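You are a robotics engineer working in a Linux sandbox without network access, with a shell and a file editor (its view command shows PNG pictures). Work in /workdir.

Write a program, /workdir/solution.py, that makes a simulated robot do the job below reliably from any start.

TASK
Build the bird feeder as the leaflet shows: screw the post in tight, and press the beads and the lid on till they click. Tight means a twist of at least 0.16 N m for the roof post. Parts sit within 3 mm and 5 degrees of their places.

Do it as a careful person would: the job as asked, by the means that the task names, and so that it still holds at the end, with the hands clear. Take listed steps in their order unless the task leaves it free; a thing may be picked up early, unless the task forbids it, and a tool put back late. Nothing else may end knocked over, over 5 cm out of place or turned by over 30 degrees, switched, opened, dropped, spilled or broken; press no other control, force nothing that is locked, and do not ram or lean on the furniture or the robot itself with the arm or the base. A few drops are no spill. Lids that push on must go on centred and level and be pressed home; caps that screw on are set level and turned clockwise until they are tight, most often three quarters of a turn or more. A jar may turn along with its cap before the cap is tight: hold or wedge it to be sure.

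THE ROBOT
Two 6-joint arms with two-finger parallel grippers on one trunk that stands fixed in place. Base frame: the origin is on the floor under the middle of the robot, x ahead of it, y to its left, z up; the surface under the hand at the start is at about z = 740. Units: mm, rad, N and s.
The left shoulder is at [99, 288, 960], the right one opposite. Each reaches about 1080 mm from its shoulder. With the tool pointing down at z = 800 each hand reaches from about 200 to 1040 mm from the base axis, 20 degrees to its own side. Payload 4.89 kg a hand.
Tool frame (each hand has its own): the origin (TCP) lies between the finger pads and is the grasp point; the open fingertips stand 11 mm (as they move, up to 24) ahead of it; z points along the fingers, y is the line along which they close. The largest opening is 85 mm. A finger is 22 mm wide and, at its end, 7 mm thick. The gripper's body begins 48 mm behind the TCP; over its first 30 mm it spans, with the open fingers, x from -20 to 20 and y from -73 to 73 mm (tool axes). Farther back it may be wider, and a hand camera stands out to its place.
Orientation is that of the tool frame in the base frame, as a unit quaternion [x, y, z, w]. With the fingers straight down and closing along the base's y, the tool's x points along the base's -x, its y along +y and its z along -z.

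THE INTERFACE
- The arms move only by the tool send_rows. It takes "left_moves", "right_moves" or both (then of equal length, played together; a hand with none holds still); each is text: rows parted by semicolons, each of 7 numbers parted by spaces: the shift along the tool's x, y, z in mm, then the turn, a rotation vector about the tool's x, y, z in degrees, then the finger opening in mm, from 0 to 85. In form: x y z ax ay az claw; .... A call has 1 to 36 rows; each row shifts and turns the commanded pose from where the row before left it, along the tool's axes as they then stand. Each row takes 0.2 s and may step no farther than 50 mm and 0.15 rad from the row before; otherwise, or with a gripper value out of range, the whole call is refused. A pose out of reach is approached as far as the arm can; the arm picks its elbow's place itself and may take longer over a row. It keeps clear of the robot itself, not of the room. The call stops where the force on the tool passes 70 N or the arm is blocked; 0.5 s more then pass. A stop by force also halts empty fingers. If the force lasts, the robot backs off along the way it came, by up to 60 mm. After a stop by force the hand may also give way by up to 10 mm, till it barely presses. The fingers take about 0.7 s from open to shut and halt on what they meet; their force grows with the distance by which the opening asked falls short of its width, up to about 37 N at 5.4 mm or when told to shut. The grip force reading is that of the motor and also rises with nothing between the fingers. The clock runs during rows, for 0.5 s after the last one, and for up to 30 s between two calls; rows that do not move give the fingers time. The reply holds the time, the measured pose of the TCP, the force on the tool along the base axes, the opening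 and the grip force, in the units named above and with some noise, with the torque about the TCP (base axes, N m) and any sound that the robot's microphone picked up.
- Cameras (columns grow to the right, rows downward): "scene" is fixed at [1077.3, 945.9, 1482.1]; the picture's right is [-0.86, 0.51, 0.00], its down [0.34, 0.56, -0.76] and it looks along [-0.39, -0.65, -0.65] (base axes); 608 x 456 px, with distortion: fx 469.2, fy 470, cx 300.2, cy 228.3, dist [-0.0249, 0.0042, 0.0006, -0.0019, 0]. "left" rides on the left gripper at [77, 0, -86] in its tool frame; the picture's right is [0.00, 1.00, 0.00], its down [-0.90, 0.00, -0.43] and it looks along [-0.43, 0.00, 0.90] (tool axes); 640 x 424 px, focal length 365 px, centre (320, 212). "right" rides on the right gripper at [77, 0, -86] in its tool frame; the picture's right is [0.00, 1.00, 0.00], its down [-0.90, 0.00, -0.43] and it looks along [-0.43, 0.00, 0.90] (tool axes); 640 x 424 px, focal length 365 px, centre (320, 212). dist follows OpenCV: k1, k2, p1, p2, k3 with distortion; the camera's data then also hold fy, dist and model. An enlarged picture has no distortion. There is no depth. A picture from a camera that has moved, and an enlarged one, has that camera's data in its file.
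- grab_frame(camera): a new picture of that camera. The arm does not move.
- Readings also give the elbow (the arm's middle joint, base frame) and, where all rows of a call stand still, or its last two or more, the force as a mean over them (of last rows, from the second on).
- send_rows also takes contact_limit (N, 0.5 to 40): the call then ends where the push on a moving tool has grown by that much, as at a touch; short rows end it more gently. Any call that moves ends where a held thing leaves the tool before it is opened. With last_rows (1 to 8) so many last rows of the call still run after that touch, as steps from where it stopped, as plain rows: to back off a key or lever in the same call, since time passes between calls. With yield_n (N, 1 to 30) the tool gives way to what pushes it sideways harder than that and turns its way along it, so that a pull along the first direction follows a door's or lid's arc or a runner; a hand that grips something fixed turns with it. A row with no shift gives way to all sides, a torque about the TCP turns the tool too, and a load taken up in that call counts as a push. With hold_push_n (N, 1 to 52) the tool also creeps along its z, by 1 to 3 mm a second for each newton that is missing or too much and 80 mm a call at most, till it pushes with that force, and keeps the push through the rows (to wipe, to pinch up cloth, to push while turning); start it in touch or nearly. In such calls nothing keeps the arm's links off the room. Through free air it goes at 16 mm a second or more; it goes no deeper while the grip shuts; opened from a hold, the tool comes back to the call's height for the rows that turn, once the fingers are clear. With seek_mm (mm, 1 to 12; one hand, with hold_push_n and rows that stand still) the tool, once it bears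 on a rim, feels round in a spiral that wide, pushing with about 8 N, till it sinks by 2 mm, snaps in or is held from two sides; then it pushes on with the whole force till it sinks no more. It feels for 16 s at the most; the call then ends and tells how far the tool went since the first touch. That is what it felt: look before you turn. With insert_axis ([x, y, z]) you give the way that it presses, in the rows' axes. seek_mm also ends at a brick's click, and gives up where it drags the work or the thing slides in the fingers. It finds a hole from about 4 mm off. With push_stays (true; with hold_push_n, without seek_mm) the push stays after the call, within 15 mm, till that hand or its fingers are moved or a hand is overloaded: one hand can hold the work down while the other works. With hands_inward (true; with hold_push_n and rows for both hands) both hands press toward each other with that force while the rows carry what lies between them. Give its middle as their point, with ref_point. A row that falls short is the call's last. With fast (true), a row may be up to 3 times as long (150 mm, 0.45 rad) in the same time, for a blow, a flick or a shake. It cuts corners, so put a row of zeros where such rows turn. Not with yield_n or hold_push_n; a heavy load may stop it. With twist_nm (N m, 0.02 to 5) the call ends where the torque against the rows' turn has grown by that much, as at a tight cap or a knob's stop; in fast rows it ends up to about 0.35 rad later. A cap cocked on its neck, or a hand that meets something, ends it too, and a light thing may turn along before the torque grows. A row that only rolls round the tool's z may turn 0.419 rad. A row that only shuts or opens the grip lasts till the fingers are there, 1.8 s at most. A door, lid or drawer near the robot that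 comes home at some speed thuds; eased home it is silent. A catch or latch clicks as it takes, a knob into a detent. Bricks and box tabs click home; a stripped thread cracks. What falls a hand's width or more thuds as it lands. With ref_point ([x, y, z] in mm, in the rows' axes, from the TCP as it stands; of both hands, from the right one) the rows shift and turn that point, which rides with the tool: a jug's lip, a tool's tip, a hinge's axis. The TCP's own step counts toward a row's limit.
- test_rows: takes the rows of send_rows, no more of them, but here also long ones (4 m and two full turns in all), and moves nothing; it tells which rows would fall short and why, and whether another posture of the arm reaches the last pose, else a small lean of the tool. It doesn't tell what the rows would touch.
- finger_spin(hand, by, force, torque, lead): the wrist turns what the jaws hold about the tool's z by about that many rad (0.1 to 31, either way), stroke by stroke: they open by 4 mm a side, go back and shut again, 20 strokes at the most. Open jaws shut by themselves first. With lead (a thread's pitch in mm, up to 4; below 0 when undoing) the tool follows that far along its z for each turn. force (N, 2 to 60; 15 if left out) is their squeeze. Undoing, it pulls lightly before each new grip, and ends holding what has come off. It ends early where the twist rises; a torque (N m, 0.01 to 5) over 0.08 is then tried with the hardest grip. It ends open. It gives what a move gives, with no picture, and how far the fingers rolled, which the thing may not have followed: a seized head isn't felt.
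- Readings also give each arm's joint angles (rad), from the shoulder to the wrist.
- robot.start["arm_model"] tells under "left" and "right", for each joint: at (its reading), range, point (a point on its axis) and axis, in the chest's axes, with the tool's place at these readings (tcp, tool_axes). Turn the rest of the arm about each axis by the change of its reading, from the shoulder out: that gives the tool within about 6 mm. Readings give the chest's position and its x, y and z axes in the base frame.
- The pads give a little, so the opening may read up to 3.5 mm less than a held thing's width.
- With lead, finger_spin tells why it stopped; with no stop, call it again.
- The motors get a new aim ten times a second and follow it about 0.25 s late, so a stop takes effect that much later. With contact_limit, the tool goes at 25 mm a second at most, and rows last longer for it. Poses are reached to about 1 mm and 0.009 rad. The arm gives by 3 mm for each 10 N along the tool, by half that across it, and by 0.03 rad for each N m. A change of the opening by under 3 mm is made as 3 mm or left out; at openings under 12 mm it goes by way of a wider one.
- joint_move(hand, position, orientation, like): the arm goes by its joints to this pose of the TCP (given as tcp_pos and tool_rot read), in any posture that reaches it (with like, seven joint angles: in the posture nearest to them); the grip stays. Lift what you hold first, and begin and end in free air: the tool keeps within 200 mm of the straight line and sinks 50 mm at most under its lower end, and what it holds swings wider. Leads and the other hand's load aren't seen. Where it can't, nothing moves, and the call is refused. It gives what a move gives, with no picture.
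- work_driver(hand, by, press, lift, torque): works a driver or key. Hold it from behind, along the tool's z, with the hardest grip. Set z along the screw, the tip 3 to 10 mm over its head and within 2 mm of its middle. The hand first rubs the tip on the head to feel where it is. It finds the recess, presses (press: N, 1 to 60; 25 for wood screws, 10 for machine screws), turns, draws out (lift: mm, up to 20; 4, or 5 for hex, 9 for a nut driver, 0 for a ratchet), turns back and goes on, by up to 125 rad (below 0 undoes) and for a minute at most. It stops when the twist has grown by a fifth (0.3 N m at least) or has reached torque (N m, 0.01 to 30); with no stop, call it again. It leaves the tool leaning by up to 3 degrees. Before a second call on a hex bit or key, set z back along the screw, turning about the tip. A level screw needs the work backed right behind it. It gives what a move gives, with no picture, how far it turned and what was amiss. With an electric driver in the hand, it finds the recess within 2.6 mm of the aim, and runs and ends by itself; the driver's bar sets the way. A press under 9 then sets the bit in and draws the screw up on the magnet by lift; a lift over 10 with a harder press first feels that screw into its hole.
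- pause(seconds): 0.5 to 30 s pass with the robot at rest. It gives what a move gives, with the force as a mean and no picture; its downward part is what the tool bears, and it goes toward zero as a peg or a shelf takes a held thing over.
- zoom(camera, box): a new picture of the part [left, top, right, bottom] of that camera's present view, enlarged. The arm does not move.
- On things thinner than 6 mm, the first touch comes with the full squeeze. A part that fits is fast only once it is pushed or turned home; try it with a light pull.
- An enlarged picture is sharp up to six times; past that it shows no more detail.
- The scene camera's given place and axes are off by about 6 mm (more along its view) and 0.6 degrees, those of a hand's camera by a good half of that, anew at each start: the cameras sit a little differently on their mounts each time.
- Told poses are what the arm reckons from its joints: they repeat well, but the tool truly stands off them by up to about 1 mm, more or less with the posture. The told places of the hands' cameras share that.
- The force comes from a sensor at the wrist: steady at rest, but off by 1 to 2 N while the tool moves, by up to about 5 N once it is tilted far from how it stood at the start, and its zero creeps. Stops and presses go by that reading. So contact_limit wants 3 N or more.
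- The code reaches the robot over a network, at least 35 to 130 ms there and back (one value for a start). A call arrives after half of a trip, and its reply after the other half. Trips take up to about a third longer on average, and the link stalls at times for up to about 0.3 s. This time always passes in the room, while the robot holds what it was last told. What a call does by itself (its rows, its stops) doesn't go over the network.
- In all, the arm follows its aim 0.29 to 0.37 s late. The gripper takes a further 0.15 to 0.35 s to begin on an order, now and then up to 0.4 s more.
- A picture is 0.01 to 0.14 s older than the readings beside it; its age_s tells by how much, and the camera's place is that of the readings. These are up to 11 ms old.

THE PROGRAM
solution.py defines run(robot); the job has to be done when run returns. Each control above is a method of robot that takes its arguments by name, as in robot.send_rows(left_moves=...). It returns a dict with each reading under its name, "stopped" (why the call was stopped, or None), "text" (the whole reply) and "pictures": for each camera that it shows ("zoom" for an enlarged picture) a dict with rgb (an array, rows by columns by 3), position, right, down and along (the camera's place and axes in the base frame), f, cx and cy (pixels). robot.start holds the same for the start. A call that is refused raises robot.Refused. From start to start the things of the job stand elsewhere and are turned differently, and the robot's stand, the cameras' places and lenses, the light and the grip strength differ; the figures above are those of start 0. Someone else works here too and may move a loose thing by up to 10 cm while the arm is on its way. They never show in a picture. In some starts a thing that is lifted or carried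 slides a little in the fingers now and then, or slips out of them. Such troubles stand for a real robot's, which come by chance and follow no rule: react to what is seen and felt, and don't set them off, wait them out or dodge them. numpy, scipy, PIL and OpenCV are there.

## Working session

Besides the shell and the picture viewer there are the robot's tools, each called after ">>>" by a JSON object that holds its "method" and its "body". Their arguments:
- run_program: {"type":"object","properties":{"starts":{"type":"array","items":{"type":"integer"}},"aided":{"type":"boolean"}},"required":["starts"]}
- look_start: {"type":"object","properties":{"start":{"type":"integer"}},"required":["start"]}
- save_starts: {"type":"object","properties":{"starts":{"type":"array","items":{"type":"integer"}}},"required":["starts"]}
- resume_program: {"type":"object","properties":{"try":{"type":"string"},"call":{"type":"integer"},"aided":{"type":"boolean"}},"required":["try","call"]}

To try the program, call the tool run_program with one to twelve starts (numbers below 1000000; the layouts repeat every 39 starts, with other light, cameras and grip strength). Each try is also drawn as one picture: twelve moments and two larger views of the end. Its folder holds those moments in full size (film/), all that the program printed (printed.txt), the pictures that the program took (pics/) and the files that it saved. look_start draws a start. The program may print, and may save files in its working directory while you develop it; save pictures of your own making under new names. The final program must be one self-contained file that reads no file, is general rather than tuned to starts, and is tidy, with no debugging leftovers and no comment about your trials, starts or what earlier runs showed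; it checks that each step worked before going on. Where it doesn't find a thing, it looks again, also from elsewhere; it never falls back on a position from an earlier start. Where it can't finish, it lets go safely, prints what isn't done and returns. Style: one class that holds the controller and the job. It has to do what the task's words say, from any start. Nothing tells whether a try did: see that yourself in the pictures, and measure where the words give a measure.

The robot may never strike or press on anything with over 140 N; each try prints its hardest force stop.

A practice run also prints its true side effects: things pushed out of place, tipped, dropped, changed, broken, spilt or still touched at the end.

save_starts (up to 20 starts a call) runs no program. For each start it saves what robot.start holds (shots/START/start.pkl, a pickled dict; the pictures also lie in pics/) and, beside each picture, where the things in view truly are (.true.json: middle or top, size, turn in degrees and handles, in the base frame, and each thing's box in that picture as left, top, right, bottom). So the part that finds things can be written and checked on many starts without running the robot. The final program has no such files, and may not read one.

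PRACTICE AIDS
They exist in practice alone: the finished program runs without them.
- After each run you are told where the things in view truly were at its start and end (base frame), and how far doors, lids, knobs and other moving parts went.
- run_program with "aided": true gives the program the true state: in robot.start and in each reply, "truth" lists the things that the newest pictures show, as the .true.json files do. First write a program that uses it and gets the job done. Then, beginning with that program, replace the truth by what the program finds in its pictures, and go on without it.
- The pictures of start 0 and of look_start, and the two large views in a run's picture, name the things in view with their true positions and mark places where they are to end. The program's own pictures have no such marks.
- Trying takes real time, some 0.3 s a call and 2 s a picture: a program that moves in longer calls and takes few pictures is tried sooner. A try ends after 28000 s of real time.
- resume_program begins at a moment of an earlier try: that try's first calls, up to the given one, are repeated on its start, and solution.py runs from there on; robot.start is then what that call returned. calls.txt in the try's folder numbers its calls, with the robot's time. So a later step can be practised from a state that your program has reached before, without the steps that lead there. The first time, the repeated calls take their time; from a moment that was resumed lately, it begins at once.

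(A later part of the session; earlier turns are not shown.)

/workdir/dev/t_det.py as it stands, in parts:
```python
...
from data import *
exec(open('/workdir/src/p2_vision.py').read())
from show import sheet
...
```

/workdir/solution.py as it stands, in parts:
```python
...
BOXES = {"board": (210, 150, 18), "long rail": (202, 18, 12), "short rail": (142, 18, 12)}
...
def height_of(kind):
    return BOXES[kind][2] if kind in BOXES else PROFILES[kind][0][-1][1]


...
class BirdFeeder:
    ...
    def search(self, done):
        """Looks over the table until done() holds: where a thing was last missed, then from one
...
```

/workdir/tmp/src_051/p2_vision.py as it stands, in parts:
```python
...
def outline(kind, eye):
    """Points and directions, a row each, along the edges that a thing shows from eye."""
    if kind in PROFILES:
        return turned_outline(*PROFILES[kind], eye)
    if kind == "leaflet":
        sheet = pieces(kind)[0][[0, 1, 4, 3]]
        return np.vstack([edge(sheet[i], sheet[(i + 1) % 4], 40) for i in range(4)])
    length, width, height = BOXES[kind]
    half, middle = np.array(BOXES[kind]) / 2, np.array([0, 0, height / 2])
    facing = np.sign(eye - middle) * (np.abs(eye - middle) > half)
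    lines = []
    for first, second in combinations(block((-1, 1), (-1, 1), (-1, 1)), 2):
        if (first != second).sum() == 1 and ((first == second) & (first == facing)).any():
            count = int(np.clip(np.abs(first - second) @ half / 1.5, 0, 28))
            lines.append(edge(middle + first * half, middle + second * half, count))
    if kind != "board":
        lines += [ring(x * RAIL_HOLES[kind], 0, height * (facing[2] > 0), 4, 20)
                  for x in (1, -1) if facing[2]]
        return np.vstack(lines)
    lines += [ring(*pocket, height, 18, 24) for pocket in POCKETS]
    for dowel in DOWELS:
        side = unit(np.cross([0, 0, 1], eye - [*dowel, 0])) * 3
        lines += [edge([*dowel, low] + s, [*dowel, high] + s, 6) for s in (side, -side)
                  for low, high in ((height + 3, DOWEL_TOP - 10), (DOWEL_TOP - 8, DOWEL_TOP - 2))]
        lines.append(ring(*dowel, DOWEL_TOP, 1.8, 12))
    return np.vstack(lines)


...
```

```bash
cd /workdir && sed -n 1000,1500p solution.py
```

```text
                    @ frame(x=offset, z=depth - fingertip(width)))
            found.append((3 + abs(skew) / 10 + abs(lean) / 20 + abs(offset) / 4, hold))
    return sorted(found, key=lambda grasp: grasp[0])


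def like_poses(kind, pose):
    """The poses that look the same as this one and leave the fingers' line level."""
    count = 24 if kind in PROFILES and not on_side(pose) else 2
    return [pose @ frame(rz=2 * np.pi * k / count) for k in range(count)]


# ---------------------------------------------------------------- the job

def first_answer(attempts):
    """Makes the attempts in turn till one gives something other than None."""
    answers = (attempt() for attempt in attempts)
    return next((answer for answer in answers if answer is not None), None)


class BirdFeeder:
    """The controller of both arms, its picture of the table, and the job itself."""

    def __init__(self, robot):
        self.robot = robot
        self.now = dict(robot.start)
        self.white = {hand: white_balance(robot.start["pictures"][hand]["rgb"]) for hand in MIRROR}
        self.mount = {hand: np.zeros(7) for hand in MIRROR}
        self.opening = {hand: 85 for hand in MIRROR}
        self.calibrated, self.parked = set(), set()
        self.hand = self.main = "left"
        self.things = []
        self.board = self.leaflet = self.held = None
        self.cloud, self.wide_views = np.zeros((0, 3)), []
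        self.worktop, self.last_missed = np.zeros((0, 2)), None
        self.overview, self.mirages, self.dropped = None, [], False
        self.dead_ends = []
        self.heard = ""

    # ------------------------------------------------------------ moving

    def reading(self, name):
        return np.array(self.now[f"{self.hand}_{name}"])

    @property
    def tool(self):
        turn = Rotation.from_quat(self.reading("tool_rot")).as_rotvec()
        return frame(*self.reading("tcp_pos"), *turn)

    def send(self, poses, **options):
        """Takes the tool through the poses. False if something stopped it."""
        rows = []
        for before, after in zip([self.tool] + poses, poses):
            step = inverse(before) @ after
            numbers = *step[:3, 3], *turn_of(step) / DEG, self.opening[self.hand]
            rows.append(" ".join(f"{number:.3f}" for number in numbers))
        for first in range(0, len(rows), 36):
            moves = {f"{self.hand}_moves": ";".join(rows[first:first + 36])}
            self.now.update(self.robot.send_rows(**moves, **options))
            self.heard += " ".join(line for line in self.now["text"].splitlines()
                                   if line.startswith("heard"))
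            if self.now["stopped"]:
                if "left the tool" in self.now["stopped"]:
                    self.lose_held()
                return False
        return True

    def move(self, goal, step=40.0, **options):
        return self.send(straight(self.tool, goal, step) + [goal], **options)

    def fingers(self, opening):
        self.opening[self.hand] = opening
        self.send([self.tool])

    def settle(self, goal):
        """Ends within a fraction of a mm of goal. As the joints stick, it comes from above."""
        for _ in range(4):
            above = raised(goal, 6)
            self.send(straight(self.tool, above, 20) + straight(above, goal, 3) + [goal])
            error = inverse(goal) @ self.tool
            if distance(goal, self.tool) < 0.4 and np.linalg.norm(turn_of(error)) < 0.5 * DEG:
                return

    def lower(self, by, step=1.0, force=4.0):
        """Goes straight down by so many mm at most. True if it has touched something."""
        return not self.move(raised(self.tool, -by), step, contact_limit=force)

    def rise(self, by):
        """Goes straight up, as far as the arm reaches."""
        while by > 0 and joints_for(self.hand, raised(self.tool, by)) is None:
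            by -= 5
        self.move(raised(self.tool, max(by, 3)), 25)

    def others(self, *left_out):
        return [thing for thing in self.things if not among(thing, left_out)]

    def obstacles(self, *left_out):
        return [column for thing in self.others(*left_out) for column in thing.columns]

    def wall_gap(self, hand, arm):
        """How far points along the arm stay from the wall. There is none where it is parked."""
        if self.leaflet is None:
            return np.inf
        depth, parked = (apply(inverse(self.leaflet.pose), points)[:, 0].max()
                         for points in (arm, parked_arm(hand)))
        return max(WALL, parked + 20) - depth

    def room(self, hand, tool, opening, ignored=None, within=15.0):
        """The gaps round the gripper and the arm at this tool pose, that to the wall first.
        None if it is out of reach."""
        joints = joints_for(hand, tool)
        if joints is None:
            return None
        obstacles = self.obstacles(ignored, self.held) + rest_of_robot(hand)
        points = skin("gripper", int(opening))
        gripper, arm = apply(tool, points), arm_at(hand, joints)[1]
        body = gripper[points[:, 2] < -30]
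        found = [min(self.wall_gap(hand, arm), within),
                 *gaps(gripper, obstacles, within), *gaps(arm, obstacles, within + 60) - 60,
                 min(body[:, 2].min() - TABLE - 5, arm[:, 2].min() - TABLE - 70, within)]
        if self.board is not None:      # a dowel is thin enough to pass between the points
            dowels = apply(inverse(tool) @ self.board.pose, DOWEL_AXES)
            found.append(gaps(dowels, gripper_as_obstacles(int(opening)), within + 3).min() - 3)
        return np.array(found)

    def elbow_room(self, tool):
        """The least gap round the arm and what it holds. The wall is only a guess, so it
        needs less of a gap and never bars a narrow way."""
        found = self.room(self.hand, tool, self.reading("opening"), within=25.0)
        if found is None:
            return -np.inf
        found[0] = max(found[0] + 10, NARROW_WAY)
        if self.held is None:
            return min(found.min(), tool[2, 3] - TABLE - 25)
        load = apply(tool @ self.held.in_hand, skin(self.held.kind))
        obstacles = self.obstacles(self.held) + rest_of_robot(self.hand)
        return min(*found, *gaps(load, obstacles, 25.0), load[:, 2].min() - TABLE)

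    def route(self, start, goal, margin=WIDE_WAY):
        """A clear way to goal: up, across by the joints, and down. None if there is none.
        A part that lies on its side rises only as it is turned up."""
        spare = np.clip(min(self.elbow_room(start), self.elbow_room(goal)) - 2, -5, 10)
        lying = self.held is not None and on_side(start @ self.held.in_hand)
        top = 0 if lying else max(start[2, 3], goal[2, 3])
        lifts = 0, 20, 50, 70, 90, 120, 150, 220, 300
        for square, lift, inward in product((False, True), lifts, (0, 120)):
            ends = [within_reach(self.hand, raised(pose, max(top - pose[2, 3], 0) + lift), inward)
                    for pose in (start, goal)]
            if ends[0] is None or ends[1] is None:
                continue
            across = by_joints(self.hand, *ends, square) + ends[1:]
            up, down = straight(start, ends[0], 40), straight(ends[1], goal, 40)
            way = up + up[-1:] + across + down + [goal]
            poses = halved(way)
            away = (min(distance(pose, start), distance(pose, goal)) for pose in poses)
            if all(self.elbow_room(pose) >= min(spare + far / 3, margin)
                   for pose, far in zip(poses, away) if far > 1):
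                return way
        return None

    def outside(self, points):
        """How far the points lie outside the stretch of table on which the parts were found."""
        planes = faces(self.worktop)
        return (points[..., :2] @ planes[:, :2].T + planes[:, 2]).max(-1)

    def effort(self, poses):
        """How far a load goes by these poses. It counts for more where that is high up, over the
        board, or towards the edge of the table or of the arm's reach."""
        places = np.array([middle_of(self.held.kind, pose @ self.held.in_hand) for pose in poses])
        edge = np.array(BOXES["board"][:2]) / 2 + size_of(self.held.kind) / 4 + 15
        over = (np.abs(apply(inverse(self.board.pose), places)[:, :2]) < edge).all(1)
        reach = np.linalg.norm((places - ARM_BASE * MIRROR[self.hand])[:, :2], axis=1)
        beyond = np.clip(np.maximum(self.outside(places), reach - 900) / 10 + 1, 0, 6)
        weights = 3 * over + beyond + (places[:, 2] - TABLE) / 50
        return np.linalg.norm(np.diff(places, axis=0), axis=1) @ weights[1:]

    def carrying_route(self, goal):
        """A way for a load that keeps it low and beside the board for as long as can be."""
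        start, board = self.tool, self.board.pose
        way = self.route(start, goal)
        if (way and distance(start, goal) < 100
                or any(joints_for(self.hand, pose) is None for pose in (start, goal))):
            return way
        ways = [way] if way else []
        x, y = np.array(BOXES["board"][:2]) / 2 + min(size_of(self.held.kind), 150) / 2 + 30
        seat = np.clip(apply(inverse(board), goal[:3, 3]), -85, 85)
        spots = apply(board, np.vstack([block((-x, x), (-y, seat[1], y), [0]),
                                        block(seat[:1], (-y, y), [0])]))
        direct, rounds = [start] + by_joints(self.hand, start, goal), []
        for turns in [*permutations(spots, 1), *permutations(spots, 2)]:
            corners = np.array([start[:3, 3], *turns, goal[:3, 3]])[:, :2]
            lengths = np.cumsum(np.linalg.norm(np.diff(corners, axis=0), axis=1))
            stops = [direct[int(share * (len(direct) - 1))].copy()
                     for share in lengths[:-1] / lengths[-1]]
            for stop, turn in zip(stops, turns):
                stop[:3, 3] = *turn[:2], min(start[2, 3], goal[2, 3])
            rounds.append(list(zip([start] + stops, stops + [goal])))
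        rounds.sort(key=lambda legs: self.effort(sum((between(*leg, 6) for leg in legs), [])))
        for legs in rounds[:10]:
            if all(self.elbow_room(stop) >= WIDE_WAY for stop, _ in legs[1:]):
                parts = [self.route(*leg) for leg in legs]
                ways += [sum(parts, [])] if all(parts) else []
        return min(ways, key=self.effort, default=None)

    def travel(self, goal):
        """Goes to goal by a clear way; with a load, at half the pace."""
        way = self.route(self.tool, goal) if self.held is None else self.carrying_route(goal)
        way = way or self.route(self.tool, goal, NARROW_WAY)
        if way is None:
            return False
        self.parked.discard(self.hand)
        return self.send(way if self.held is None else halved([self.tool] + way)[1:] + [goal])

    def park(self):
        if self.hand not in self.parked:
            if not self.travel(pointing(PARKING * MIRROR[self.hand])):
                raise RuntimeError(f"the {self.hand} arm has no way back")
            self.parked.add(self.hand)

    def use(self, hand):
        """Goes on with this hand, the other one drawn back."""
        for self.hand in sorted(MIRROR, key=lambda name: name == hand):
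            if self.hand != hand:
                self.park()

    # ------------------------------------------------------------ seeing

    def look(self):
        return self.view_of(self.robot.grab_frame(camera=self.hand)["pictures"][self.hand])

    def look_closely(self, kind, point):
        """An enlarged view of a part at this point, if it is small enough for that."""
        whole = imagined_view(self.tool, 0)
        share = (70 + 2.2 * size_of(kind)) / pixel_size(whole, point) / PICTURE[0]
        if share > 0.95:
            return self.look()
        half = PICTURE * max(share, 0.25) / 2
        middle = np.clip(project(whole, point), half, PICTURE - half)
        box = [int(value) for value in (*(middle - half), *(middle + half))]
        return self.view_of(self.robot.zoom(camera=self.hand, box=box)["pictures"]["zoom"])

    def view_of(self, picture):
        return make_view(picture, self.tool, self.reading("opening"), self.white[self.hand],
                         self.mount[self.hand])

    def put(self, thing, pose):
        """Notes where a thing is. What is fitted to the board goes along with the board."""
        thing.pose, thing.columns = pose, columns(thing.kind, pose)
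        if thing is self.board:
            for part in self.things:
                if part.seat is not None:
                    self.put(part, pose @ part.seat)

    def add(self, kind, pose, blur, view):
        thing = SimpleNamespace(kind=kind, blur=blur, seen_from=view.eye, seat=None, in_hand=None,
                                as_taken=None, measured_width=None, failures=0, moved=False,
                                doubted=self.dropped)
        self.put(thing, pose)
        self.things.append(thing)
        return thing

    def forget(self, thing):
        self.things = self.others(thing)
        self.last_missed, self.overview = thing.pose[:2, 3], None

    def lose_held(self):
        if self.held is not None:
            self.put(self.held, self.tool @ self.held.in_hand)
            self.forget(self.held)
            self.held, self.dropped, self.mirages = None, True, []
            for part in self.loose():
                part.doubted |= np.linalg.norm(part.pose[:2, 3] - self.last_missed) < 120

    def loose(self, kind=None):
        return [thing for thing in self.others(self.held) if thing.kind in STEPS
                and thing.seat is None and kind in (None, thing.kind)]

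    def fitted(self, kind):
        return [thing for thing in self.things if thing.kind == kind and thing.seat is not None]

    def missing(self):
        """The kinds of which not all are accounted for."""
        return [kind for kind, count in [("board", 1)] + [(k, len(STEPS[k])) for k in STEPS]
                if sum(thing.kind == kind for thing in self.things) < count]

    def blur(self, view, pose):
        """About how far off a place that is read from this view may be."""
        return pixel_size(view, pose[:3, 3]) * (1 if self.hand in self.calibrated else 2)

    def follow(self, thing, view):
        """Looks for a known thing in a view: True if seen, False if gone, None if unclear."""
        others = self.others(thing)
        share = lines_in(view, thing.kind, thing.pose, others)[1]
        if share < (0.08 if thing is self.board else 0.4):
            return None
        blur = self.blur(view, thing.pose)
        for slack in (2 + 3 * max(blur, thing.blur), 20):
            pose = locate(view, thing.kind, thing.pose, slack, others)
            if judge(view, thing.kind, pose, others)[1] > GOOD_FIT[thing.kind] * (slack + 80) / 100:
                if blur < 1.5 * thing.blur + 0.6 or distance(pose, thing.pose) > 4 * blur:
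                    thing.blur = blur
                    self.put(thing, pose)
                return True
        return False if share > 0.7 and blur < 1.5 * thing.blur + 0.5 else None

    def mirage(self, point):
        """Whether close looks have twice found nothing here."""
        return sum(np.linalg.norm(point - other) < 25 for other in self.mirages) > 1

    def covered(self, view, kind, pose):
        """Whether a known thing stands where this one would be, or in front of it."""
        others = self.others(self.board if kind == "board" else None)
        if any(behind(thing, middle_of(kind, pose), view.eye) for thing in others):
            return True
        return kind != "board" and gaps(apply(pose, skin(kind)), self.obstacles(), 1).min() < -8

    def observe(self, view):
        """Brings the picture of the table up to date. Returns the things that the view shows."""
        if self.held is not None:
            self.put(self.held, self.tool @ self.held.in_hand)
        seen = []
        for thing in [self.board] * (self.board is not None) + self.loose():
            found = self.follow(thing, view)
            if found and not any(behind(other, middle_of(thing.kind, thing.pose), view.eye)
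                                 for other in seen if other.kind == thing.kind):
                seen.append(thing)
            elif found is not None and thing is not self.board:
                self.forget(thing)
        wanted = {*self.missing(), *(thing.kind for thing in self.loose())}
        if not among(self.board, seen):
            wanted.add("board")
        for kind, poses, slack in guesses(view):
            if kind not in wanted or too_far(poses[0][:3, 3]) or self.covered(view, kind, poses[0]):
                continue
            others = self.others(self.board if kind == "board" else None)
            poses = [locate(view, kind, pose, slack, others) for pose in poses]
            marks = [judge(view, kind, pose, others, 1.0) for pose in poses]
            best = int(np.argmax([score * min(share, 0.6) for share, score in marks]))
            pose, (share, score) = poses[best], marks[best]
            surplus = kind != "board" and kind not in self.missing()
            if (share < 0.5 + 0.2 * surplus or score < GOOD_FIT[kind] + 0.05 * surplus
                    or self.covered(view, kind, pose) or self.mirage(middle_of(kind, pose))):
                continue
            if kind != "board" or self.board is None:
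                seen.append(self.add(kind, pose, self.blur(view, pose), view))
            else:
                reverse = pose[:3, 0] @ self.board.pose[:3, 0] < 0
                self.put(self.board, pose @ frame(rz=np.pi * reverse))
                seen.append(self.board)
            if kind == "board":
                self.board = seen[-1]
                wanted.remove(kind)
        return seen

    def viewpoint(self, hand, target, away, turn=0.0, leans=(0, 10, 20, 30, 40), floor=0.0):
        """A clear tool pose from which the camera sees target from so many mm away."""
        bearing = np.arctan2(*(target - ARM_BASE * MIRROR[hand])[1::-1])
        for lean, share in product(leans, (1, 0.75, 0.5, 0.25, 0)):
            tool = pointing(target, bearing + turn * share, lean * DEG)
            tool = tool @ frame(*(away * np.array([0.35, 0, -0.937]) - CAMERA[:3, 3]))
            found = self.room(hand, tool, 85, within=30.0)
            if found is not None and found.min() >= 25 and tool[2, 3] >= floor:
                return tool
        return None

    def overlook(self, target, turn=0.0, away=480):
        """Takes in the table round target from high up, with whichever hand can."""
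        floor = TABLE + (LEAFLET_HEIGHT + 50 if self.leaflet is None else 150)
        for hand, extra in product(sorted(MIRROR, key=lambda name: name != self.main), (0, 130)):
            tool = self.viewpoint(hand, target, away + extra, turn, (10, 20, 30), floor)
            if tool is not None:
                self.use(hand)
                if self.held is None:
                    self.opening[hand] = 85
                if self.travel(tool):
                    self.take_in(self.look())
                    return

    def take_in(self, view):
        """Observes a wide view, and uses it to place the leaflet while that is uncertain."""
        if self.leaflet is None or self.leaflet.blur > 0.25:
            view.landmarks = landmarks(view)
            points = [triangulate(earlier, view) for earlier in self.wide_views]
            self.cloud = np.vstack([self.cloud, *points])
            self.wide_views.append(view)
            pose, share = fit_leaflet(self.cloud, self.wide_views)
            if pose is not None:
                self.things = self.others(self.leaflet)
                self.leaflet = self.add("leaflet", pose, 1 - share, view)
                self.last_missed = self.last_missed if self.dropped else None
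                for thing in self.loose():
                    if behind(self.leaflet, middle_of(thing.kind, thing.pose), thing.seen_from):
                        self.things = self.others(thing)
        self.observe(view)
        self.overview = view

    def levels(self, others, point=None):
        """The heights at which a part can lie on the other things, or on those near a point."""
        return {0} | {round(apply(thing.pose, pieces(thing.kind)[0])[:, 2].max() - TABLE)
                      for thing in others if thing.kind not in TALL and
                      (point is None or gaps(point[None] * [1, 1, 0] + [0, 0, TABLE],
                                             thing.columns, 30).min() < 10)}

    def best_fit(self, views, kind, point, known):
        """(score, pose) of the way of lying near point that fits the views best."""
        others = self.others(known)
        self.follow(self.board, views[0])
        poses = [raised(seat, ENTRY[kind][1]) for seat in self.free_seats(kind)]
        poses += rough_poses(views, kind, point, self.levels(others, point), others)
        return identify(views, kind, poses + ([known.pose] if known else []), others)

    def examine(self, kind, point, known=None):
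        """Looks closely, from three sides, how a part lies near point, and notes it."""
        others, views, size = self.others(known), [], size_of(kind)
        self.use(self.main)
        self.opening[self.hand] = 85
        for turn, away in product((0, 110, -110, 60, -60, 160, -160), (175, 240)):
            tool = self.viewpoint(self.hand, point, away + size / 2, turn * DEG, (15, 25, 0))
            if tool is None or len(views) == 3:
                continue
            eye = (tool @ CAMERA)[:3, 3]
            if (all(unit(view.eye - point) @ unit(eye - point) < 0.88 for view in views)
                    and not any(behind(other, point + [0, 0, 8], eye) for other in others
                                if other.kind in TALL)
                    and self.travel(tool)):
                views.append(self.look_closely(kind, point))
        if not views:
            self.overlook(point, away=330)
            return among(known, self.things)
        score, pose = self.best_fit(views, kind, point, known)
        if score < GOOD_FIT[kind]:
            self.mirages.append(point)
            self.things = others
            return False
        known = known or self.add(kind, pose, 0.0, views[0])
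        known.blur, known.doubted = 0.5, False
        self.put(known, pose)
        return True

    def find_fallen(self, kind):
        """Examines what the last wide view shows of this kind's colour that nothing explains."""
        view, self.overview = self.overview, None
        middle = self.board.pose[:2, 3] if self.last_missed is None else self.last_missed
        points = []
        for clue in [] if view is None else clues(view, kind, self.things):
            for level in sorted(self.levels(self.things), reverse=True):
                point = on_level(view, project(view, clue), level + 15)
                if (level in self.levels(self.things, point) and not self.mirage(point)
                        and np.linalg.norm(point[:2] - middle) < 450
                        and all(np.linalg.norm(point - other) > 25 for other in points)):
                    points.append(point)
        points.sort(key=lambda point: np.linalg.norm(point[:2] - middle))
        return any(self.examine(kind, point) for point in points[:4])

    def search(self, done):
        """Looks over the table until done() holds: where a thing was last missed, then from one
        known place to the next, and all that again from nearer by."""
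        for turn, away in ((0, 480), (60 * DEG, 380), (-60 * DEG, 300)):
            visited = []
            while not done():
                spots = [middle_of(thing.kind, thing.pose)[:2] for thing in self.others(self.held)
                         if thing.kind not in ("leaflet", "bead")] + list(self.worktop)
                spots = np.array(spots or [(700, y) for y in (0, 300, -300)])
                if visited:
                    apart = np.linalg.norm(spots[:, None] - visited, axis=2).min(1)
                    if apart.max() < away / 3.5:
                        break
                    visited.append(spots[apart.argmax()])
                else:
                    visited.append(spots.mean(0) if self.last_missed is None else self.last_missed)
                self.overlook(np.r_[visited[-1], TABLE], turn, away)
        return done()

    def calibrate(self, thing):
        """Finds how the camera really sits on the hand, from views of one thing."""
        views = []
        for away, turn, lean in ((330, 0, 0), (200, -100, 0), (300, -60, 20), (190, 0, -15),
                                 (300, 60, 20), (200, 100, 0)):
            tool = self.viewpoint(self.hand, middle_of(thing.kind, thing.pose), away, turn * DEG,
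                                  range(lean, 41, 10))
            if tool is not None and self.travel(tool):
                view, before = self.look(), thing.pose
                if among(thing, self.observe(view)):
                    views.append(view)
                if distance(before, thing.pose) > 15 or not among(thing, self.things):
                    return False
        if len(views) < 3:
            return False
        doubt = [5, 5, 1, 0, 0, 0.03 * (thing.kind in BOXES)] + [4] * 3 + [0.007] * 3 + [0.003]
        pose, mount = refine(views, thing.kind, thing.pose, frame(*thing.pose[:3, 3]), doubt,
                             self.others(thing), (14, 10, 6, 4, 2, 2), self.mount[self.hand])
        if np.mean([judge(remount(view, mount), thing.kind, pose, self.others(thing))[1]
                    for view in views]) < GOOD_FIT[thing.kind]:
            return False
        self.mount[self.hand] = mount
        self.calibrated.add(self.hand)
        self.put(thing, raised(pose, thing.pose[2, 3] - pose[2, 3]))
        return True

    def get_bearings(self):
        """Finds the board, the leaflet and the parts, and chooses the hand that builds."""
        for self.hand in MIRROR:
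```

```bash
cd /workdir && sed -n 1500,1820p solution.py
```

```text
        for self.hand in MIRROR:
            self.take_in(self.view_of(self.robot.start["pictures"][self.hand]))
        if not self.search(lambda: self.board is not None):
            raise RuntimeError("the board is not to be seen")
        middle = self.board.pose[:3, 3]
        self.main = min(MIRROR, key=lambda hand: np.hypot(*(middle - ARM_BASE * MIRROR[hand])[:2]))
        for turn in (-30, 30, 0, -60, 60):
            if self.leaflet is None:
                self.overlook(middle + 120 * unit(middle * [1, 1, 0]), turn * DEG)
            elif self.leaflet.blur > 0.25:
                self.overlook(apply(self.leaflet.pose, np.array([0, 2 * turn, 0])), turn * DEG)
        for _ in range(4):
            self.search(lambda: not self.missing())
            self.worktop = np.vstack([apply(thing.pose, pieces(thing.kind)[0])[:, :2]
                                      for thing in self.things if thing.kind not in TALL])
            self.use(self.main)
            if self.calibrate(self.board):
                self.search(lambda: not self.missing())
                return
            self.overlook(self.board.pose[:3, 3])
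        raise RuntimeError("the camera could not be calibrated on the board")

    # ------------------------------------------------------------ planning

    def strain(self, hand, tool, opening, part, lift):
        """How awkward it is to come down to a tool pose from lift mm above; inf if it can't be."""
        if (joints_for(hand, raised(tool, lift)) is None or
                any((np.abs(tool - end) < [0.3, 0.3, 0.3, 8]).all() for end in self.dead_ends)):
            return np.inf
        found = self.room(hand, tool, opening, part)
        tips = apply(tool, skin("gripper", int(max(opening - PLAY, 0))))[:, 2].min()
        if found is None or found.min() < 1.5 or tips < TABLE + 0.3:
            return np.inf
        joints = joints_for(hand, tool)
        return (4 * ((1 - found / 15) ** 2).sum() + 8 * abs(tool[2, 1]) + 0.15 * abs(joints[5])
                + 2 * max(0.8 - joints[2], 0))

    def easiest(self, hand, part, poses, hold):
        """(strain, pose) of the best among the part's poses and their likes, held like this."""
        options, approach = [], TABLE + ENTRY[part.kind][0] + headroom(part.kind) + 3
        for pose in poses:
            on_board = pose[2, 3] > TABLE + 5 and upright(pose)
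            lift = approach - pose[2, 3] if on_board else HOVER
            way, opening = distance(pose, part.pose) / 400, HOLDS[part.kind][0] + PLAY
            options += [(way + self.strain(hand, like @ hold, opening, part, lift), like)
                        for like in like_poses(part.kind, pose)]
        return min(options, key=lambda option: option[0], default=(np.inf, None))

    def plan(self, hand, part, targets, holds):
        """The best way to take a part for one of the targets, as (its pose, the hold), or None."""
        least, best = np.inf, None
        for cost, hold in holds:
            if cost < least:
                strain, pose = self.easiest(hand, part, [part.pose], hold)
                if cost + strain < least:
                    cost += strain + self.easiest(hand, part, targets, hold)[0]
                    if cost < least:
                        least, best = cost, (pose, hold)
        return best

    def free_seats(self, kind):
        seats = [frame(x, y, z, rz=heading) for x, y, z, heading in STEPS[kind]]
        return [self.board.pose @ seat for seat in seats
                if all(distance(seat, part.seat) > 5 for part in self.fitted(kind))]

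    def can_seat(self, part):
        """Whether the main hand could bring a part like this to one of its seats."""
        seats = self.free_seats(part.kind)
        return any(self.easiest(self.main, part, seats, hold)[0] < np.inf
                   for _, hold in grasps(part.kind, LEANS))

    def can_take(self, part):
        """Whether the main hand could get hold of a part where it lies."""
        kind, pose = part.kind, part.pose
        holds = grasps(kind, LEANS) if upright(pose) else pinches(kind, tilt_of(pose))
        return any(self.easiest(self.main, part, [pose], hold)[0] < np.inf for _, hold in holds)

    def free_spots(self, part, hand):
        """Open places among the parts' own, which this hand and the main one reach with ease."""
        axes = [np.arange(axis.min(), axis.max(), 20) for axis in self.worktop.T]
        spots = np.array(list(product(*axes)))
        spots = spots[self.outside(spots) < -25]
        obstacles = self.obstacles(part)
        size = np.hypot(*skin(part.kind)[:, :2].T).max()
        costs = np.array([size + 70 - gaps(np.array([[*spot, TABLE]]), obstacles, size + 70).min()
                          for spot in spots]) * 4
        costs += 0.2 * np.linalg.norm(spots - part.pose[:2, 3], axis=1)
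        for name in {hand, self.main}:
            reach = np.linalg.norm(spots - (ARM_BASE * MIRROR[name])[:2], axis=1)
            costs += np.maximum(np.abs(reach - 650) - 130, 0)
        chosen = []
        for spot in spots[np.argsort(costs)]:
            if len(chosen) < 8 and all(np.linalg.norm(spot - other) > 50 for other in chosen):
                chosen.append(spot)
        return chosen

    def open_poses(self, part, poses):
        obstacles = self.obstacles(part)
        return [pose for pose in poses
                if gaps(apply(pose, skin(part.kind)), obstacles, 15).min() >= 12]

    def handy(self, part, poses, targets, holds):
        """The best of the poses for the main hand to take the part from, for one of the targets."""
        holds = [hold for _, hold in holds
                 if self.easiest(self.main, part, targets, hold)[0] < np.inf][:4]
        strains = [min((self.easiest(self.main, part, [pose], hold)[0] for hold in holds),
                       default=np.inf) for pose in poses]
        return [poses[i] for i in np.argsort(strains)[:20] if strains[i] < np.inf]

    def standing_poses(self, part, spots):
        """Ways to stand a part at the spots, if possible such that it can be fitted from there."""
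        kind, headings = part.kind, range(0, 180, 30) if part.kind in BOXES else (0,)
        poses = self.open_poses(part, [resting(kind, spot, 0, heading * DEG)
                                       for spot, heading in product(spots, headings)])
        return self.handy(part, poses, self.free_seats(kind), grasps(kind, LEANS)) or poses

    def lying_poses(self, part, spots):
        """Ways to lay a part down at the spots from which it can then be stood up."""
        kind = part.kind
        poses = self.open_poses(part, [resting(kind, spot, RESTS[kind][0], heading * DEG)
                                       for spot, heading in product(spots, range(0, 360, 30))])
        return self.handy(part, poses, self.standing_poses(part, spots), side_grasps(kind, SLANTS))

    # ------------------------------------------------------------ taking and holding

    def still_held(self):
        """Whether the part is still between the fingers. If not, its place is unknown."""
        if self.reading("opening") < 4:
            self.lose_held()
        return self.held is not None

    def well_held(self):
        """Whether the fingers have the part where it is as wide as it should be."""
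        if not self.still_held():
            return False
        width = HOLDS[self.held.kind][0]
        return abs(self.reading("opening") - width) < max(5, width / 5)

    def fetch(self, hand, part, targets, holds):
        """Picks a part up. None if this hand has no way to, else whether it now holds it."""
        width, chosen = HOLDS[part.kind][0], None
        for _ in range(4):
            if chosen is None:
                chosen = self.plan(hand, part, targets(), holds)
                if chosen is None:
                    return None
                self.put(part, chosen[0])
                self.use(hand)
                if hand not in self.calibrated and not self.calibrate(part):
                    return False
            self.opening[hand] = width + PLAY
            hover = raised(part.pose @ chosen[1], HOVER)
            if not self.travel(hover):
                self.dead_ends.append(part.pose @ chosen[1])
                return False
            if not among(part, self.observe(self.look())):
                self.forget(part)
                return False
            if on_side(part.pose) and part.pose[:3, 2] @ chosen[0][:3, 2] < 0:
                chosen = None
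                continue
            goal = part.pose @ chosen[1]
            if self.strain(hand, goal, width + PLAY, part, HOVER) == np.inf:
                chosen = None
            elif distance(goal, hover) < 15:
                break
        else:
            return False
        near = raised(goal, 35)
        self.send(straight(self.tool, near, 20) + straight(near, goal, 4) + [goal], contact_limit=6)
        if self.tool[2, 3] > goal[2, 3] + 3:
            self.dead_ends.append(goal)
            self.rise(HOVER)
            return False
        part.as_taken = part.in_hand = inverse(chosen[1])
        part.in_hand[[0, 2], 3] = (inverse(self.tool) @ part.pose)[[0, 2], 3]
        self.fingers(0)
        self.held = part
        if self.well_held():
            self.rise(CARRY)
            if self.still_held():
                return self.well_held()
        self.lose_held()
        self.fingers(width + PLAY)
        self.rise(HOVER)
        return False

    def measure_hold(self):
        """Sees how the held part lies in the fingers. False if that is not clear."""
        part, tool = self.held, self.tool
        pose = tool @ part.as_taken
        view = self.look_closely(part.kind, middle_of(part.kind, pose))
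        grip = tool @ frame(z=apply(part.as_taken, np.array([0, 0, HOLDS[part.kind][1]]))[2])
        pose = locate_held(view, part.kind, pose, grip)
        if pose is not None:
            part.in_hand, part.measured_width = inverse(tool) @ pose, self.reading("opening")
        return pose is not None

    def let_go(self, pose, lift):
        part, self.held = self.held, None
        self.put(part, pose)
        self.fingers(HOLDS[part.kind][0] + PLAY)
        self.rise(lift)

    def set_down(self, targets):
        """Stands the held part on the table at the best of the targets."""
        part = self.held
        for _ in range(3):
            strain, pose = self.easiest(self.hand, part, self.open_poses(part, targets),
                                        inverse(part.in_hand))
            if strain == np.inf or not self.still_held():
                return False
            arrived = self.travel(raised(pose @ inverse(part.in_hand), CARRY))
            if not self.still_held():
                return False
            above = 6 if self.well_held() and self.measure_hold() else CARRY
            self.observe(self.look())
            if arrived and self.open_poses(part, [pose]):
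                self.settle(raised(pose @ inverse(part.in_hand), above))
                if self.lower(above + 14, force=3) and self.still_held():
                    self.let_go(pose, HOVER + 20)
                    self.observe(self.look())
                    part.doubted = self.dropped
                    return True
                self.rise(CARRY)
                targets = [target for target in targets if distance(target, pose) > 40]
        return False

    def new_place(self, part, hand, aim):
        """The targets and the holds by which a part is to stand, to lie such that it can be
        stood up, or just to get into the open."""
        kind, spots, tilt = part.kind, self.free_spots(part, hand), tilt_of(part.pose)
        if aim == "stand":
            holds = grasps(kind, LEANS) if upright(part.pose) else side_grasps(kind, SLANTS)
            return self.standing_poses(part, spots), holds
        if aim == "lie":
            holds = (side_grasps(kind, (90, 75, 105, 60)) + pinches(kind, tilt)
                     if on_side(part.pose) else side_grasps(kind, (135, 130, 140, 125)))
            return self.lying_poses(part, spots), holds
        poses = [resting(kind, spot, tilt, heading * DEG)
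                 for spot, heading in product(spots[:4], range(0, 360, 90))]
        return self.open_poses(part, poses), pinches(kind, tilt)

    def rearrange(self, part):
        """Stands a part up, or brings it to an open place. None if neither hand has a way to."""
        standing = upright(part.pose)
        if part.kind in BOXES and not standing:
            return self.tip_over(part)
        aims = ("stand",) if standing else ("stand", "lie", "free")
        for aim, hand in product(aims, sorted(MIRROR, key=lambda name: name != self.main)):
            targets, holds = self.new_place(part, hand, aim)
            holding = self.fetch(hand, part, lambda: targets, holds)
            if holding is not None:
                part.moved = True
                return holding and self.set_down(targets)
        return None

    def tip_over(self, rail):
        """Lays a rail flat that stands on its edge. None if there is no room for that."""
        thickness, options = height_of(rail.kind), []
        axis = rail.pose @ frame(z=thickness / 2, rx=-np.sign(rail.pose[2, 1]) * np.pi / 2)
        for along, turn, side in product((0, 25, -25, 45, -45), (0, np.pi), (1, -1)):
            start = axis @ pointing((along, 0, 4), turn) @ frame(z=-fingertip(thickness))
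            lower_edge = axis @ frame(y=-side * thickness / 2, z=-HOLDS[rail.kind][0] / 2)
            end = raised(shifted(start, lower_edge, [0, 0, 0, side * 50 * DEG, 0, 0]), 4)
            strain = sum(self.strain(self.main, tool, thickness + PLAY, rail, HOVER)
                         for tool in (start, end))
            options.append((strain + abs(along) / 20, start, end))
        strain, start, end = min(options, key=lambda option: option[0])
        if strain == np.inf:
            return None
        self.use(self.main)
        self.opening[self.hand] = thickness + PLAY
        if self.travel(raised(start, HOVER)) and not self.lower(HOVER, 4, 6):
            self.fingers(0)
            self.move(end, 4)
            self.lower(10, force=3)
            self.fingers(thickness + 4)
            self.move(self.tool @ frame(z=-20), 4)
        self.rise(HOVER)
        self.forget(rail)
        return True

    def nudge(self, part):
        """Pushes a part into the open with the shut fingertips. None if there is no room to."""
        middle, length = middle_of(part.kind, part.pose), 30 + size_of(part.kind) / 3
        points = apply(part.pose, skin(part.kind)) - middle
        obstacles = self.obstacles(part)
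        options = []
        levels = [3] + [BOARD_TOP + 2] * int(np.ptp(points[:, 2]) > BOARD_TOP + 6)
        for heading, side, level in product(np.arange(0, 360, 15) * DEG, (90, -90), levels):
            way, across = frame(rz=heading)[:3, :2].T
            back = (points @ way)[np.abs(points @ across) < 11].min()
            tips = middle + way * (back - 13) + [0, 0, points[:, 2].min() + level]
            start = pointing(tips, heading + side * DEG) @ frame(z=-fingertip(0))
            end = frame(*way * (length + 6)) @ start
            front = middle + points[points @ way > 0] + [0, 0, 3]
            room = [gaps(front + way * by, obstacles, 30).min() for by in np.linspace(0, length, 6)]
            outside = self.outside(middle + way * length)
            strain = max(self.strain(self.main, tool, 0, part, HOVER) for tool in (start, end))
            if min(room) > min(room[0], 3) - 2 and strain < np.inf:
                options.append((strain + level - room[-1] + max(outside + 40, 0), start, end))
        if not options:
            return None
        _, start, end = min(options, key=lambda option: option[0])
        self.use(self.main)
        if not self.travel(raised(start, HOVER)):
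            return False
        self.fingers(0)
        if not self.lower(HOVER, 4, 6):
            self.move(end, 4, contact_limit=8)
        self.rise(HOVER)
        self.forget(part)
        return True

    def helpful_pull(self, solved, lengths):
        """A clear shift of the board after which solved() holds, or None."""
        here = self.board.pose
        toward = unit((ARM_BASE * MIRROR[self.main] - here[:3, 3]) * [1, 1, 0])
        obstacles = self.obstacles(self.board, *(t for t in self.things if t.seat is not None))
        for length, turn in product(lengths, (0, 30, -30, 60, -60)):
```

```bash
cd /workdir && sed -n 1820,2110p solution.py; python3 - <<'E'
import ast,re,collections
src=open('/workdir/solution.py').read()
t=ast.parse(src)
names=[]
for n in ast.walk(t):
    if isinstance(n,(ast.FunctionDef,ast.ClassDef)): names.append(n.name)
for n in t.body:
    if isinstance(n,ast.Assign):
        for x in ast.walk(n.targets[0]):
            if isinstance(x,ast.Name): names.append(x.id)
    if isinstance(n,(ast.Import,ast.ImportFrom)):
        for a in n.names: names.append(a.asname or a.name)
for nm in set(names):
    if len(re.findall(r'\b'+nm+r'\b',src))<2: print('unused',nm)
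# unused locals
for f in ast.walk(t):
    if isinstance(f,ast.FunctionDef):
        st={x.id for x in ast.walk(f) if isinstance(x,ast.Name) and isinstance(x.ctx,ast.Store)}
        ld={x.id for x in ast.walk(f) if isinstance(x,ast.Name) and isinstance(x.ctx,ast.Load)}
        args={a.arg for a in f.args.args}
        u=(st|args)-ld-{'_','self'}
        if u: print(f.name,u)
attrs=collections.Counter(re.findall(r'self\.(\w+)',src))
print([a for a,c in attrs.items() if c<2 and not re.search(r'def '+a+r'\b',src)])
print([n.name for n in t.body if isinstance(n,ast.ClassDef)])
print(re.findall(r'.*\b(?:open\(|pickle|truth|debug|TODO|trial|run 0)\b.*',src))
E
```

```text
        for length, turn in product(lengths, (0, 30, -30, 60, -60)):
            way = apply(frame(rz=turn * DEG), toward)
            if all(gaps(apply(frame(*way * by) @ here, skin("board")), obstacles, 5).min() >= 5
                   for by in range(15, length + 5, 15)):
                self.put(self.board, frame(*way * (length - 15)) @ here)
                helps = solved()
                self.put(self.board, here)
                if helps:
                    return frame(*way * length)
        return None

    def pull_board(self, solved, lengths):
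        """Slides the board nearer by its post, such that solved() holds. None if it can't be."""
        shift = self.helpful_pull(solved, lengths) if self.fitted("post") and not solved() else None
        if shift is None:
            return None
        post, opening = self.fitted("post")[0], HOLDS["post"][0] + PLAY
        chosen = self.plan(self.main, post, [shift @ post.pose], grasps("post", LEANS))
        if chosen is None:
            return None
        on_board = inverse(self.board.pose) @ chosen[0] @ chosen[1]
        self.use(self.main)
        self.opening[self.hand] = opening
        if not self.travel(raised(self.board.pose @ on_board, HOVER)):
            return False
        self.observe(self.look())
        if distance(self.tool, self.board.pose @ on_board) < 3 and not self.lower(HOVER, 4, 6):
            self.fingers(0)
            start = self.tool
            self.move(shift @ start, 4, contact_limit=15)
            self.put(self.board, frame(*(self.tool - start)[:2, 3]) @ self.board.pose)
            self.fingers(opening)
        self.rise(HOVER)
        self.observe(self.look())
        return True

    def clear_round(self, centre):
        """Moves away a part that stands close to a thing. None if there is none to move."""
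        near = [(gaps(apply(part.pose, skin(part.kind)), centre.columns, 60).min(), part)
                for part in self.loose() if part is not centre and not part.moved]
        return first_answer(partial(self.rearrange, part)
                            for gap, part in sorted(near, key=lambda pair: pair[0]) if gap < 60)

    def make_way(self, part):
        """Where the main hand has no way with a part: looks again, then makes room at the part
        or at its seat, whichever lacks it."""
        if not part.failures and upright(part.pose):
            for thing in (self.board, part):
                self.overlook(thing.pose[:3, 3], away=330)
            return False
        can_seat, can_take = partial(self.can_seat, part), partial(self.can_take, part)
        if can_seat():
            return first_answer([partial(self.rearrange, part), partial(self.clear_round, part),
                                 partial(self.nudge, part),
                                 partial(self.pull_board, can_take, (30, 45, 80))])
        return first_answer([partial(self.pull_board, can_seat, (30, 45)),
                             partial(self.clear_round, self.board),
                             partial(self.pull_board, can_seat, (80, 120))])

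    # ------------------------------------------------------------ fitting

    def lookout(self, over):
        """The tool pose at or near this one that shows most of the board past the held part."""
        part, options, best = self.held, [], (-np.inf, None)
        sides, across = (0, 90, -90, 160, -160, 230, -230), over[:3, 1]
        for back, side, up in product((0, 120, 240), sides, (0, 35, 70)):
            tool = frame(*across * side + np.cross([0, 0, back], across)) @ raised(over, up)
            cost = (np.linalg.norm([back, side, up]) + distance(tool, self.tool) / 4) / 2000
            options.append((cost, WIDE_WAY if back or side else 0, tool))
        for cost, room, tool in sorted(options, key=lambda option: option[0]):
            if best[0] < 1.25 - cost and self.elbow_room(tool) > room:
                self.put(part, tool @ part.in_hand)
                view = imagined_view(tool, self.reading("opening"))
                share = lines_in(view, "board", self.board.pose, self.others(self.board))[1]
                merit = min(share, 0.25) + (share > 0.12) - cost
                best = max(best, (merit, tool), key=lambda option: option[0])
        return best[1]

    def take_aim(self, seat, above):
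        """Brings the held part over its seat, and measures both the part and the board."""
        part = self.held
        for _ in range(4):
            before = self.board.pose
            tool = self.lookout(raised(before @ seat @ inverse(part.in_hand), above))
            if tool is None:
                return False
            arrived = self.travel(tool)
            if not self.well_held():
                return False
            measured = arrived and self.measure_hold()
            if not among(self.board, self.observe(self.look())):
                self.overlook(before[:3, 3], away=350)
            elif measured and np.abs(self.board.pose - before)[:2, 3].max() < 12:
                over = raised(self.board.pose @ seat @ inverse(part.in_hand), above)
                return distance(over, self.tool) < 20 or self.travel(over)
        return False

    def sink(self, goal, drop):
        """Lowers the held part from over its peg or pocket: gently, more firmly, then feeling for
        the way in. True if it gets as near to goal as it should."""
        kind, left = self.held.kind, self.tool[2, 3] - goal[2, 3]
        short, slack = ENTRY[kind][1], 1.4 if kind == "cup" else 2.5    # a cup can perch on the rim
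        heights = np.r_[drop + 2:drop - 4:-1, drop - 4:short + 7:-3, short + 5:short - 9:-1]
        for force in (4, 10, None):
            if force is None:
                self.send([self.tool] * 2, hold_push_n=10, seek_mm=4,
                          insert_axis=(-self.tool[2, :3]).tolist())
            else:
                self.send([raised(self.tool, height - left) for height in heights if height < left],
                          contact_limit=force)
            left = self.tool[2, 3] - goal[2, 3]
            if not self.still_held() or left < short + slack:
                return self.held is not None and left > short - 5
        return False

    def set_on(self, part):
        """Lowers the held part onto a free seat as far as it goes by itself. Returns that seat."""
        seats = self.free_seats(part.kind)
        strain, pose = self.easiest(self.hand, part, seats, inverse(part.in_hand))
        if strain == np.inf:
            return None
        seat = inverse(self.board.pose) @ pose
        drop = ENTRY[part.kind][0] - seat[2, 3]
        for _ in range(5):
            if not self.take_aim(seat, drop + headroom(part.kind)):
                if self.held is not None and self.well_held():
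                    self.dead_ends.append(pose @ inverse(part.in_hand))
                return None
            goal = self.board.pose @ seat @ inverse(part.in_hand)
            self.settle(raised(goal, drop + 3))
            slid = abs(self.reading("opening") - part.measured_width) > 0.25
            if self.still_held() and not slid and self.sink(goal, drop):
                return seat
            if self.held is None:
                return None
            self.rise(drop + 8 + goal[2, 3] - self.tool[2, 3])
        return None

    def twist(self, axis):
        """The torque on the tool about an upright axis; it grows against a clockwise turn."""
        lever = (self.tool[:3, 3] - axis[:3, 3]) / 1000
        return (self.reading("torque") + np.cross(lever, self.reading("ft_force")))[2]

    def bear_down(self, force):
        for _ in range(3):
            missing = force - self.reading("ft_force")[2]
            if missing > 2:
                self.move(raised(self.tool, -0.35 * missing), 1.0)

    def swings(self, axis, step, limit):
        """Tool poses ever further round an upright axis, for as long as the arm can follow."""
        poses = []
        while len(poses) * abs(step) < limit:
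            pose = shifted(self.tool, axis, [0, 0, 0, 0, 0, step * (len(poses) + 1)])
            found = self.room(self.hand, pose, 40)
            if found is None or found.min() < 4:
                break
            poses.append(pose)
        return poses

    def screw_in(self, post):
        """Turns the post clockwise till it is tight. A push keeps the board from turning along."""
        axis, level = frame(*middle_of("post", self.tool @ post.in_hand)), self.tool[2, 3]
        turned, zero = 0.0, self.twist(axis)
        while turned < 16 * np.pi and self.still_held():
            self.bear_down(8)
            stroke = self.swings(axis, -0.08, 2 * np.pi)[:-6] or [self.tool]
            if self.send([raised(pose, -0.08 * LEAD * k) for k, pose in enumerate(stroke)],
                         twist_nm=0.08):
                turned += 0.08 * max(len(stroke), 10)
            else:
                turned += 1
                self.bear_down(10)
                for _ in range(14):
                    self.send(self.swings(axis, -2.5 * DEG, 2 * DEG) * 2 or [self.tool])
                    if self.twist(axis) - zero > TIGHT:
                        return True
            self.fingers(HOLDS["post"][0] + PLAY)
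            self.move(raised(self.tool, level - min(turned * LEAD, 5) - self.tool[2, 3]))
            self.send(self.swings(axis, 0.13, 2 * np.pi) or [self.tool])
            zero = self.twist(axis)
            self.fingers(0)
        return False

    def press_home(self, part):
        """Presses on a part with the shut fingertips till it clicks."""
        top = apply(part.pose, np.array([0, 0, height_of(part.kind) + ENTRY[part.kind][1]]))
        leans, yaws = np.arange(0, 41, 10) * DEG, np.arange(-180, 180, 15) * DEG
        tools = [(lean, pointing(top, yaw, lean) @ frame(x=-9.5 * (lean > 0), z=-fingertip(0)))
                 for lean, yaw in product(leans, yaws)]
        costs = [6 * lean + self.strain(self.hand, tool, 0, part, 30) for lean, tool in tools]
        if min(costs) == np.inf:
            return False
        on_board = inverse(self.board.pose) @ tools[int(np.argmin(costs))][1]
        for force in (24, 32, 40):
            self.travel(raised(self.board.pose @ on_board, 30))
            self.fingers(0)
            self.observe(self.look())
            self.settle(raised(self.board.pose @ on_board, 4))
            self.lower(10 + 0.3 * force, force=force)
            self.rise(35)
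            if "snap" in self.heard:
                return True
        return False

    def in_place(self, part):
        """Looks whether a part sits where it was fitted."""
        view = self.look()
        self.observe(view)
        others = self.others(part)
        pose = refine([view], part.kind, part.pose, frame(*middle_of(part.kind, part.pose)),
                      [2, 2, 1, 0, 0, 0.01 * (part.kind in BOXES)], others, (5, 3, 2))[0]
        share, score = judge(view, part.kind, pose, others)
        return share < 0.2 or (score > WELL_SEATED[part.kind] and distance(pose, part.pose) < 3)

    def mount_part(self, part):
        """Takes one part from the table to its seat. None if the main hand can't do that."""
        kind = part.kind
        if not upright(part.pose):
            return None
        holding = self.fetch(self.main, part, lambda: self.free_seats(kind), grasps(kind, LEANS))
        if not holding:
            return holding
        self.heard = ""
        seat = self.set_on(part)
        if seat is None:
            return False
        loose = kind == "post" and not self.screw_in(part)
        if not self.still_held():
            self.rise(HOVER)
            return False
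        self.let_go(self.board.pose @ seat, max(ENTRY[kind][0] - seat[2, 3] + 15, HOVER))
        if loose:
            raise RuntimeError("the post does not get tight")
        part.seat = seat
        if not self.in_place(part) or (kind in ("bead", "lid") and not self.press_home(part)):
            self.forget(part)
            return False
        return True

    def put_away(self):
        """Leaves whatever the hand still holds on the table."""
        if self.still_held():
            part = self.held
            self.put(part, self.tool @ part.in_hand)
            self.set_down(self.standing_poses(part, self.free_spots(part, self.hand)))
        if self.still_held():
            self.lower(self.tool[2, 3] - TABLE, 4)
            self.fingers(self.reading("opening") + PLAY)
            self.lose_held()
            self.rise(HOVER)

    def do_step(self, kind):
        for _ in range(len(STEPS[kind]) + 12):
            if not self.free_seats(kind):
                break
            self.search(lambda: self.overview is not None or not self.missing())
            if not self.search(lambda: kind not in self.missing() or self.find_fallen(kind)):
                raise RuntimeError(f"a {kind} is not to be seen")
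            part = min(self.loose(kind),
                       key=lambda thing: (thing.failures, distance(thing.pose, self.board.pose)))
            if part.doubted and not self.examine(kind, middle_of(kind, part.pose), part):
                continue
            done = self.mount_part(part)
            if not (self.make_way(part) if done is None else done):
                self.put_away()
                part.failures, part.doubted = part.failures + 1, True
        if self.free_seats(kind):
            raise RuntimeError(f"a {kind} could not be fitted")

    def build(self):
        try:
            self.get_bearings()
            for kind in STEPS:
                self.do_step(kind)
            self.park()
        except (RuntimeError, self.robot.Refused) as trouble:
            self.put_away()
            undone = [kind for kind in STEPS if len(self.fitted(kind)) < len(STEPS[kind])]
            print(f"Stopped: {trouble}. Not fitted: {', '.join(undone)}.")
        else:
            print("The bird feeder is built.")


def run(robot):
    BirdFeeder(robot).build()
unused __init__
outline {'length', 'width'}
[]
['BirdFeeder']
[]
```

```bash
cd /workdir && python3 - <<'E'
p='src/p2_vision.py'
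s=open(p).read()
old="""    length, width, height = BOXES[kind]
    half, middle = np.array(BOXES[kind]) / 2"""
new="""    height = height_of(kind)
    half, middle = np.array(BOXES[kind]) / 2"""
assert s.count(old)==1
open(p,'w').write(s.replace(old,new))
E
python3 build.py final && python3 -c "import solution" && cp solution.py tmp/final_candidate_2.py && md5sum solution.py && python3 -c "
print([(n,n%39) for n in (108,109,110,111,112,113,114,116,117,118,119,120)])"
```

```text
5063e339676a9a7cd54331bb5c98fb6a  solution.py
[(108, 30), (109, 31), (110, 32), (111, 33), (112, 34), (113, 35), (114, 36), (116, 38), (117, 0), (118, 1), (119, 2), (120, 3)]
```

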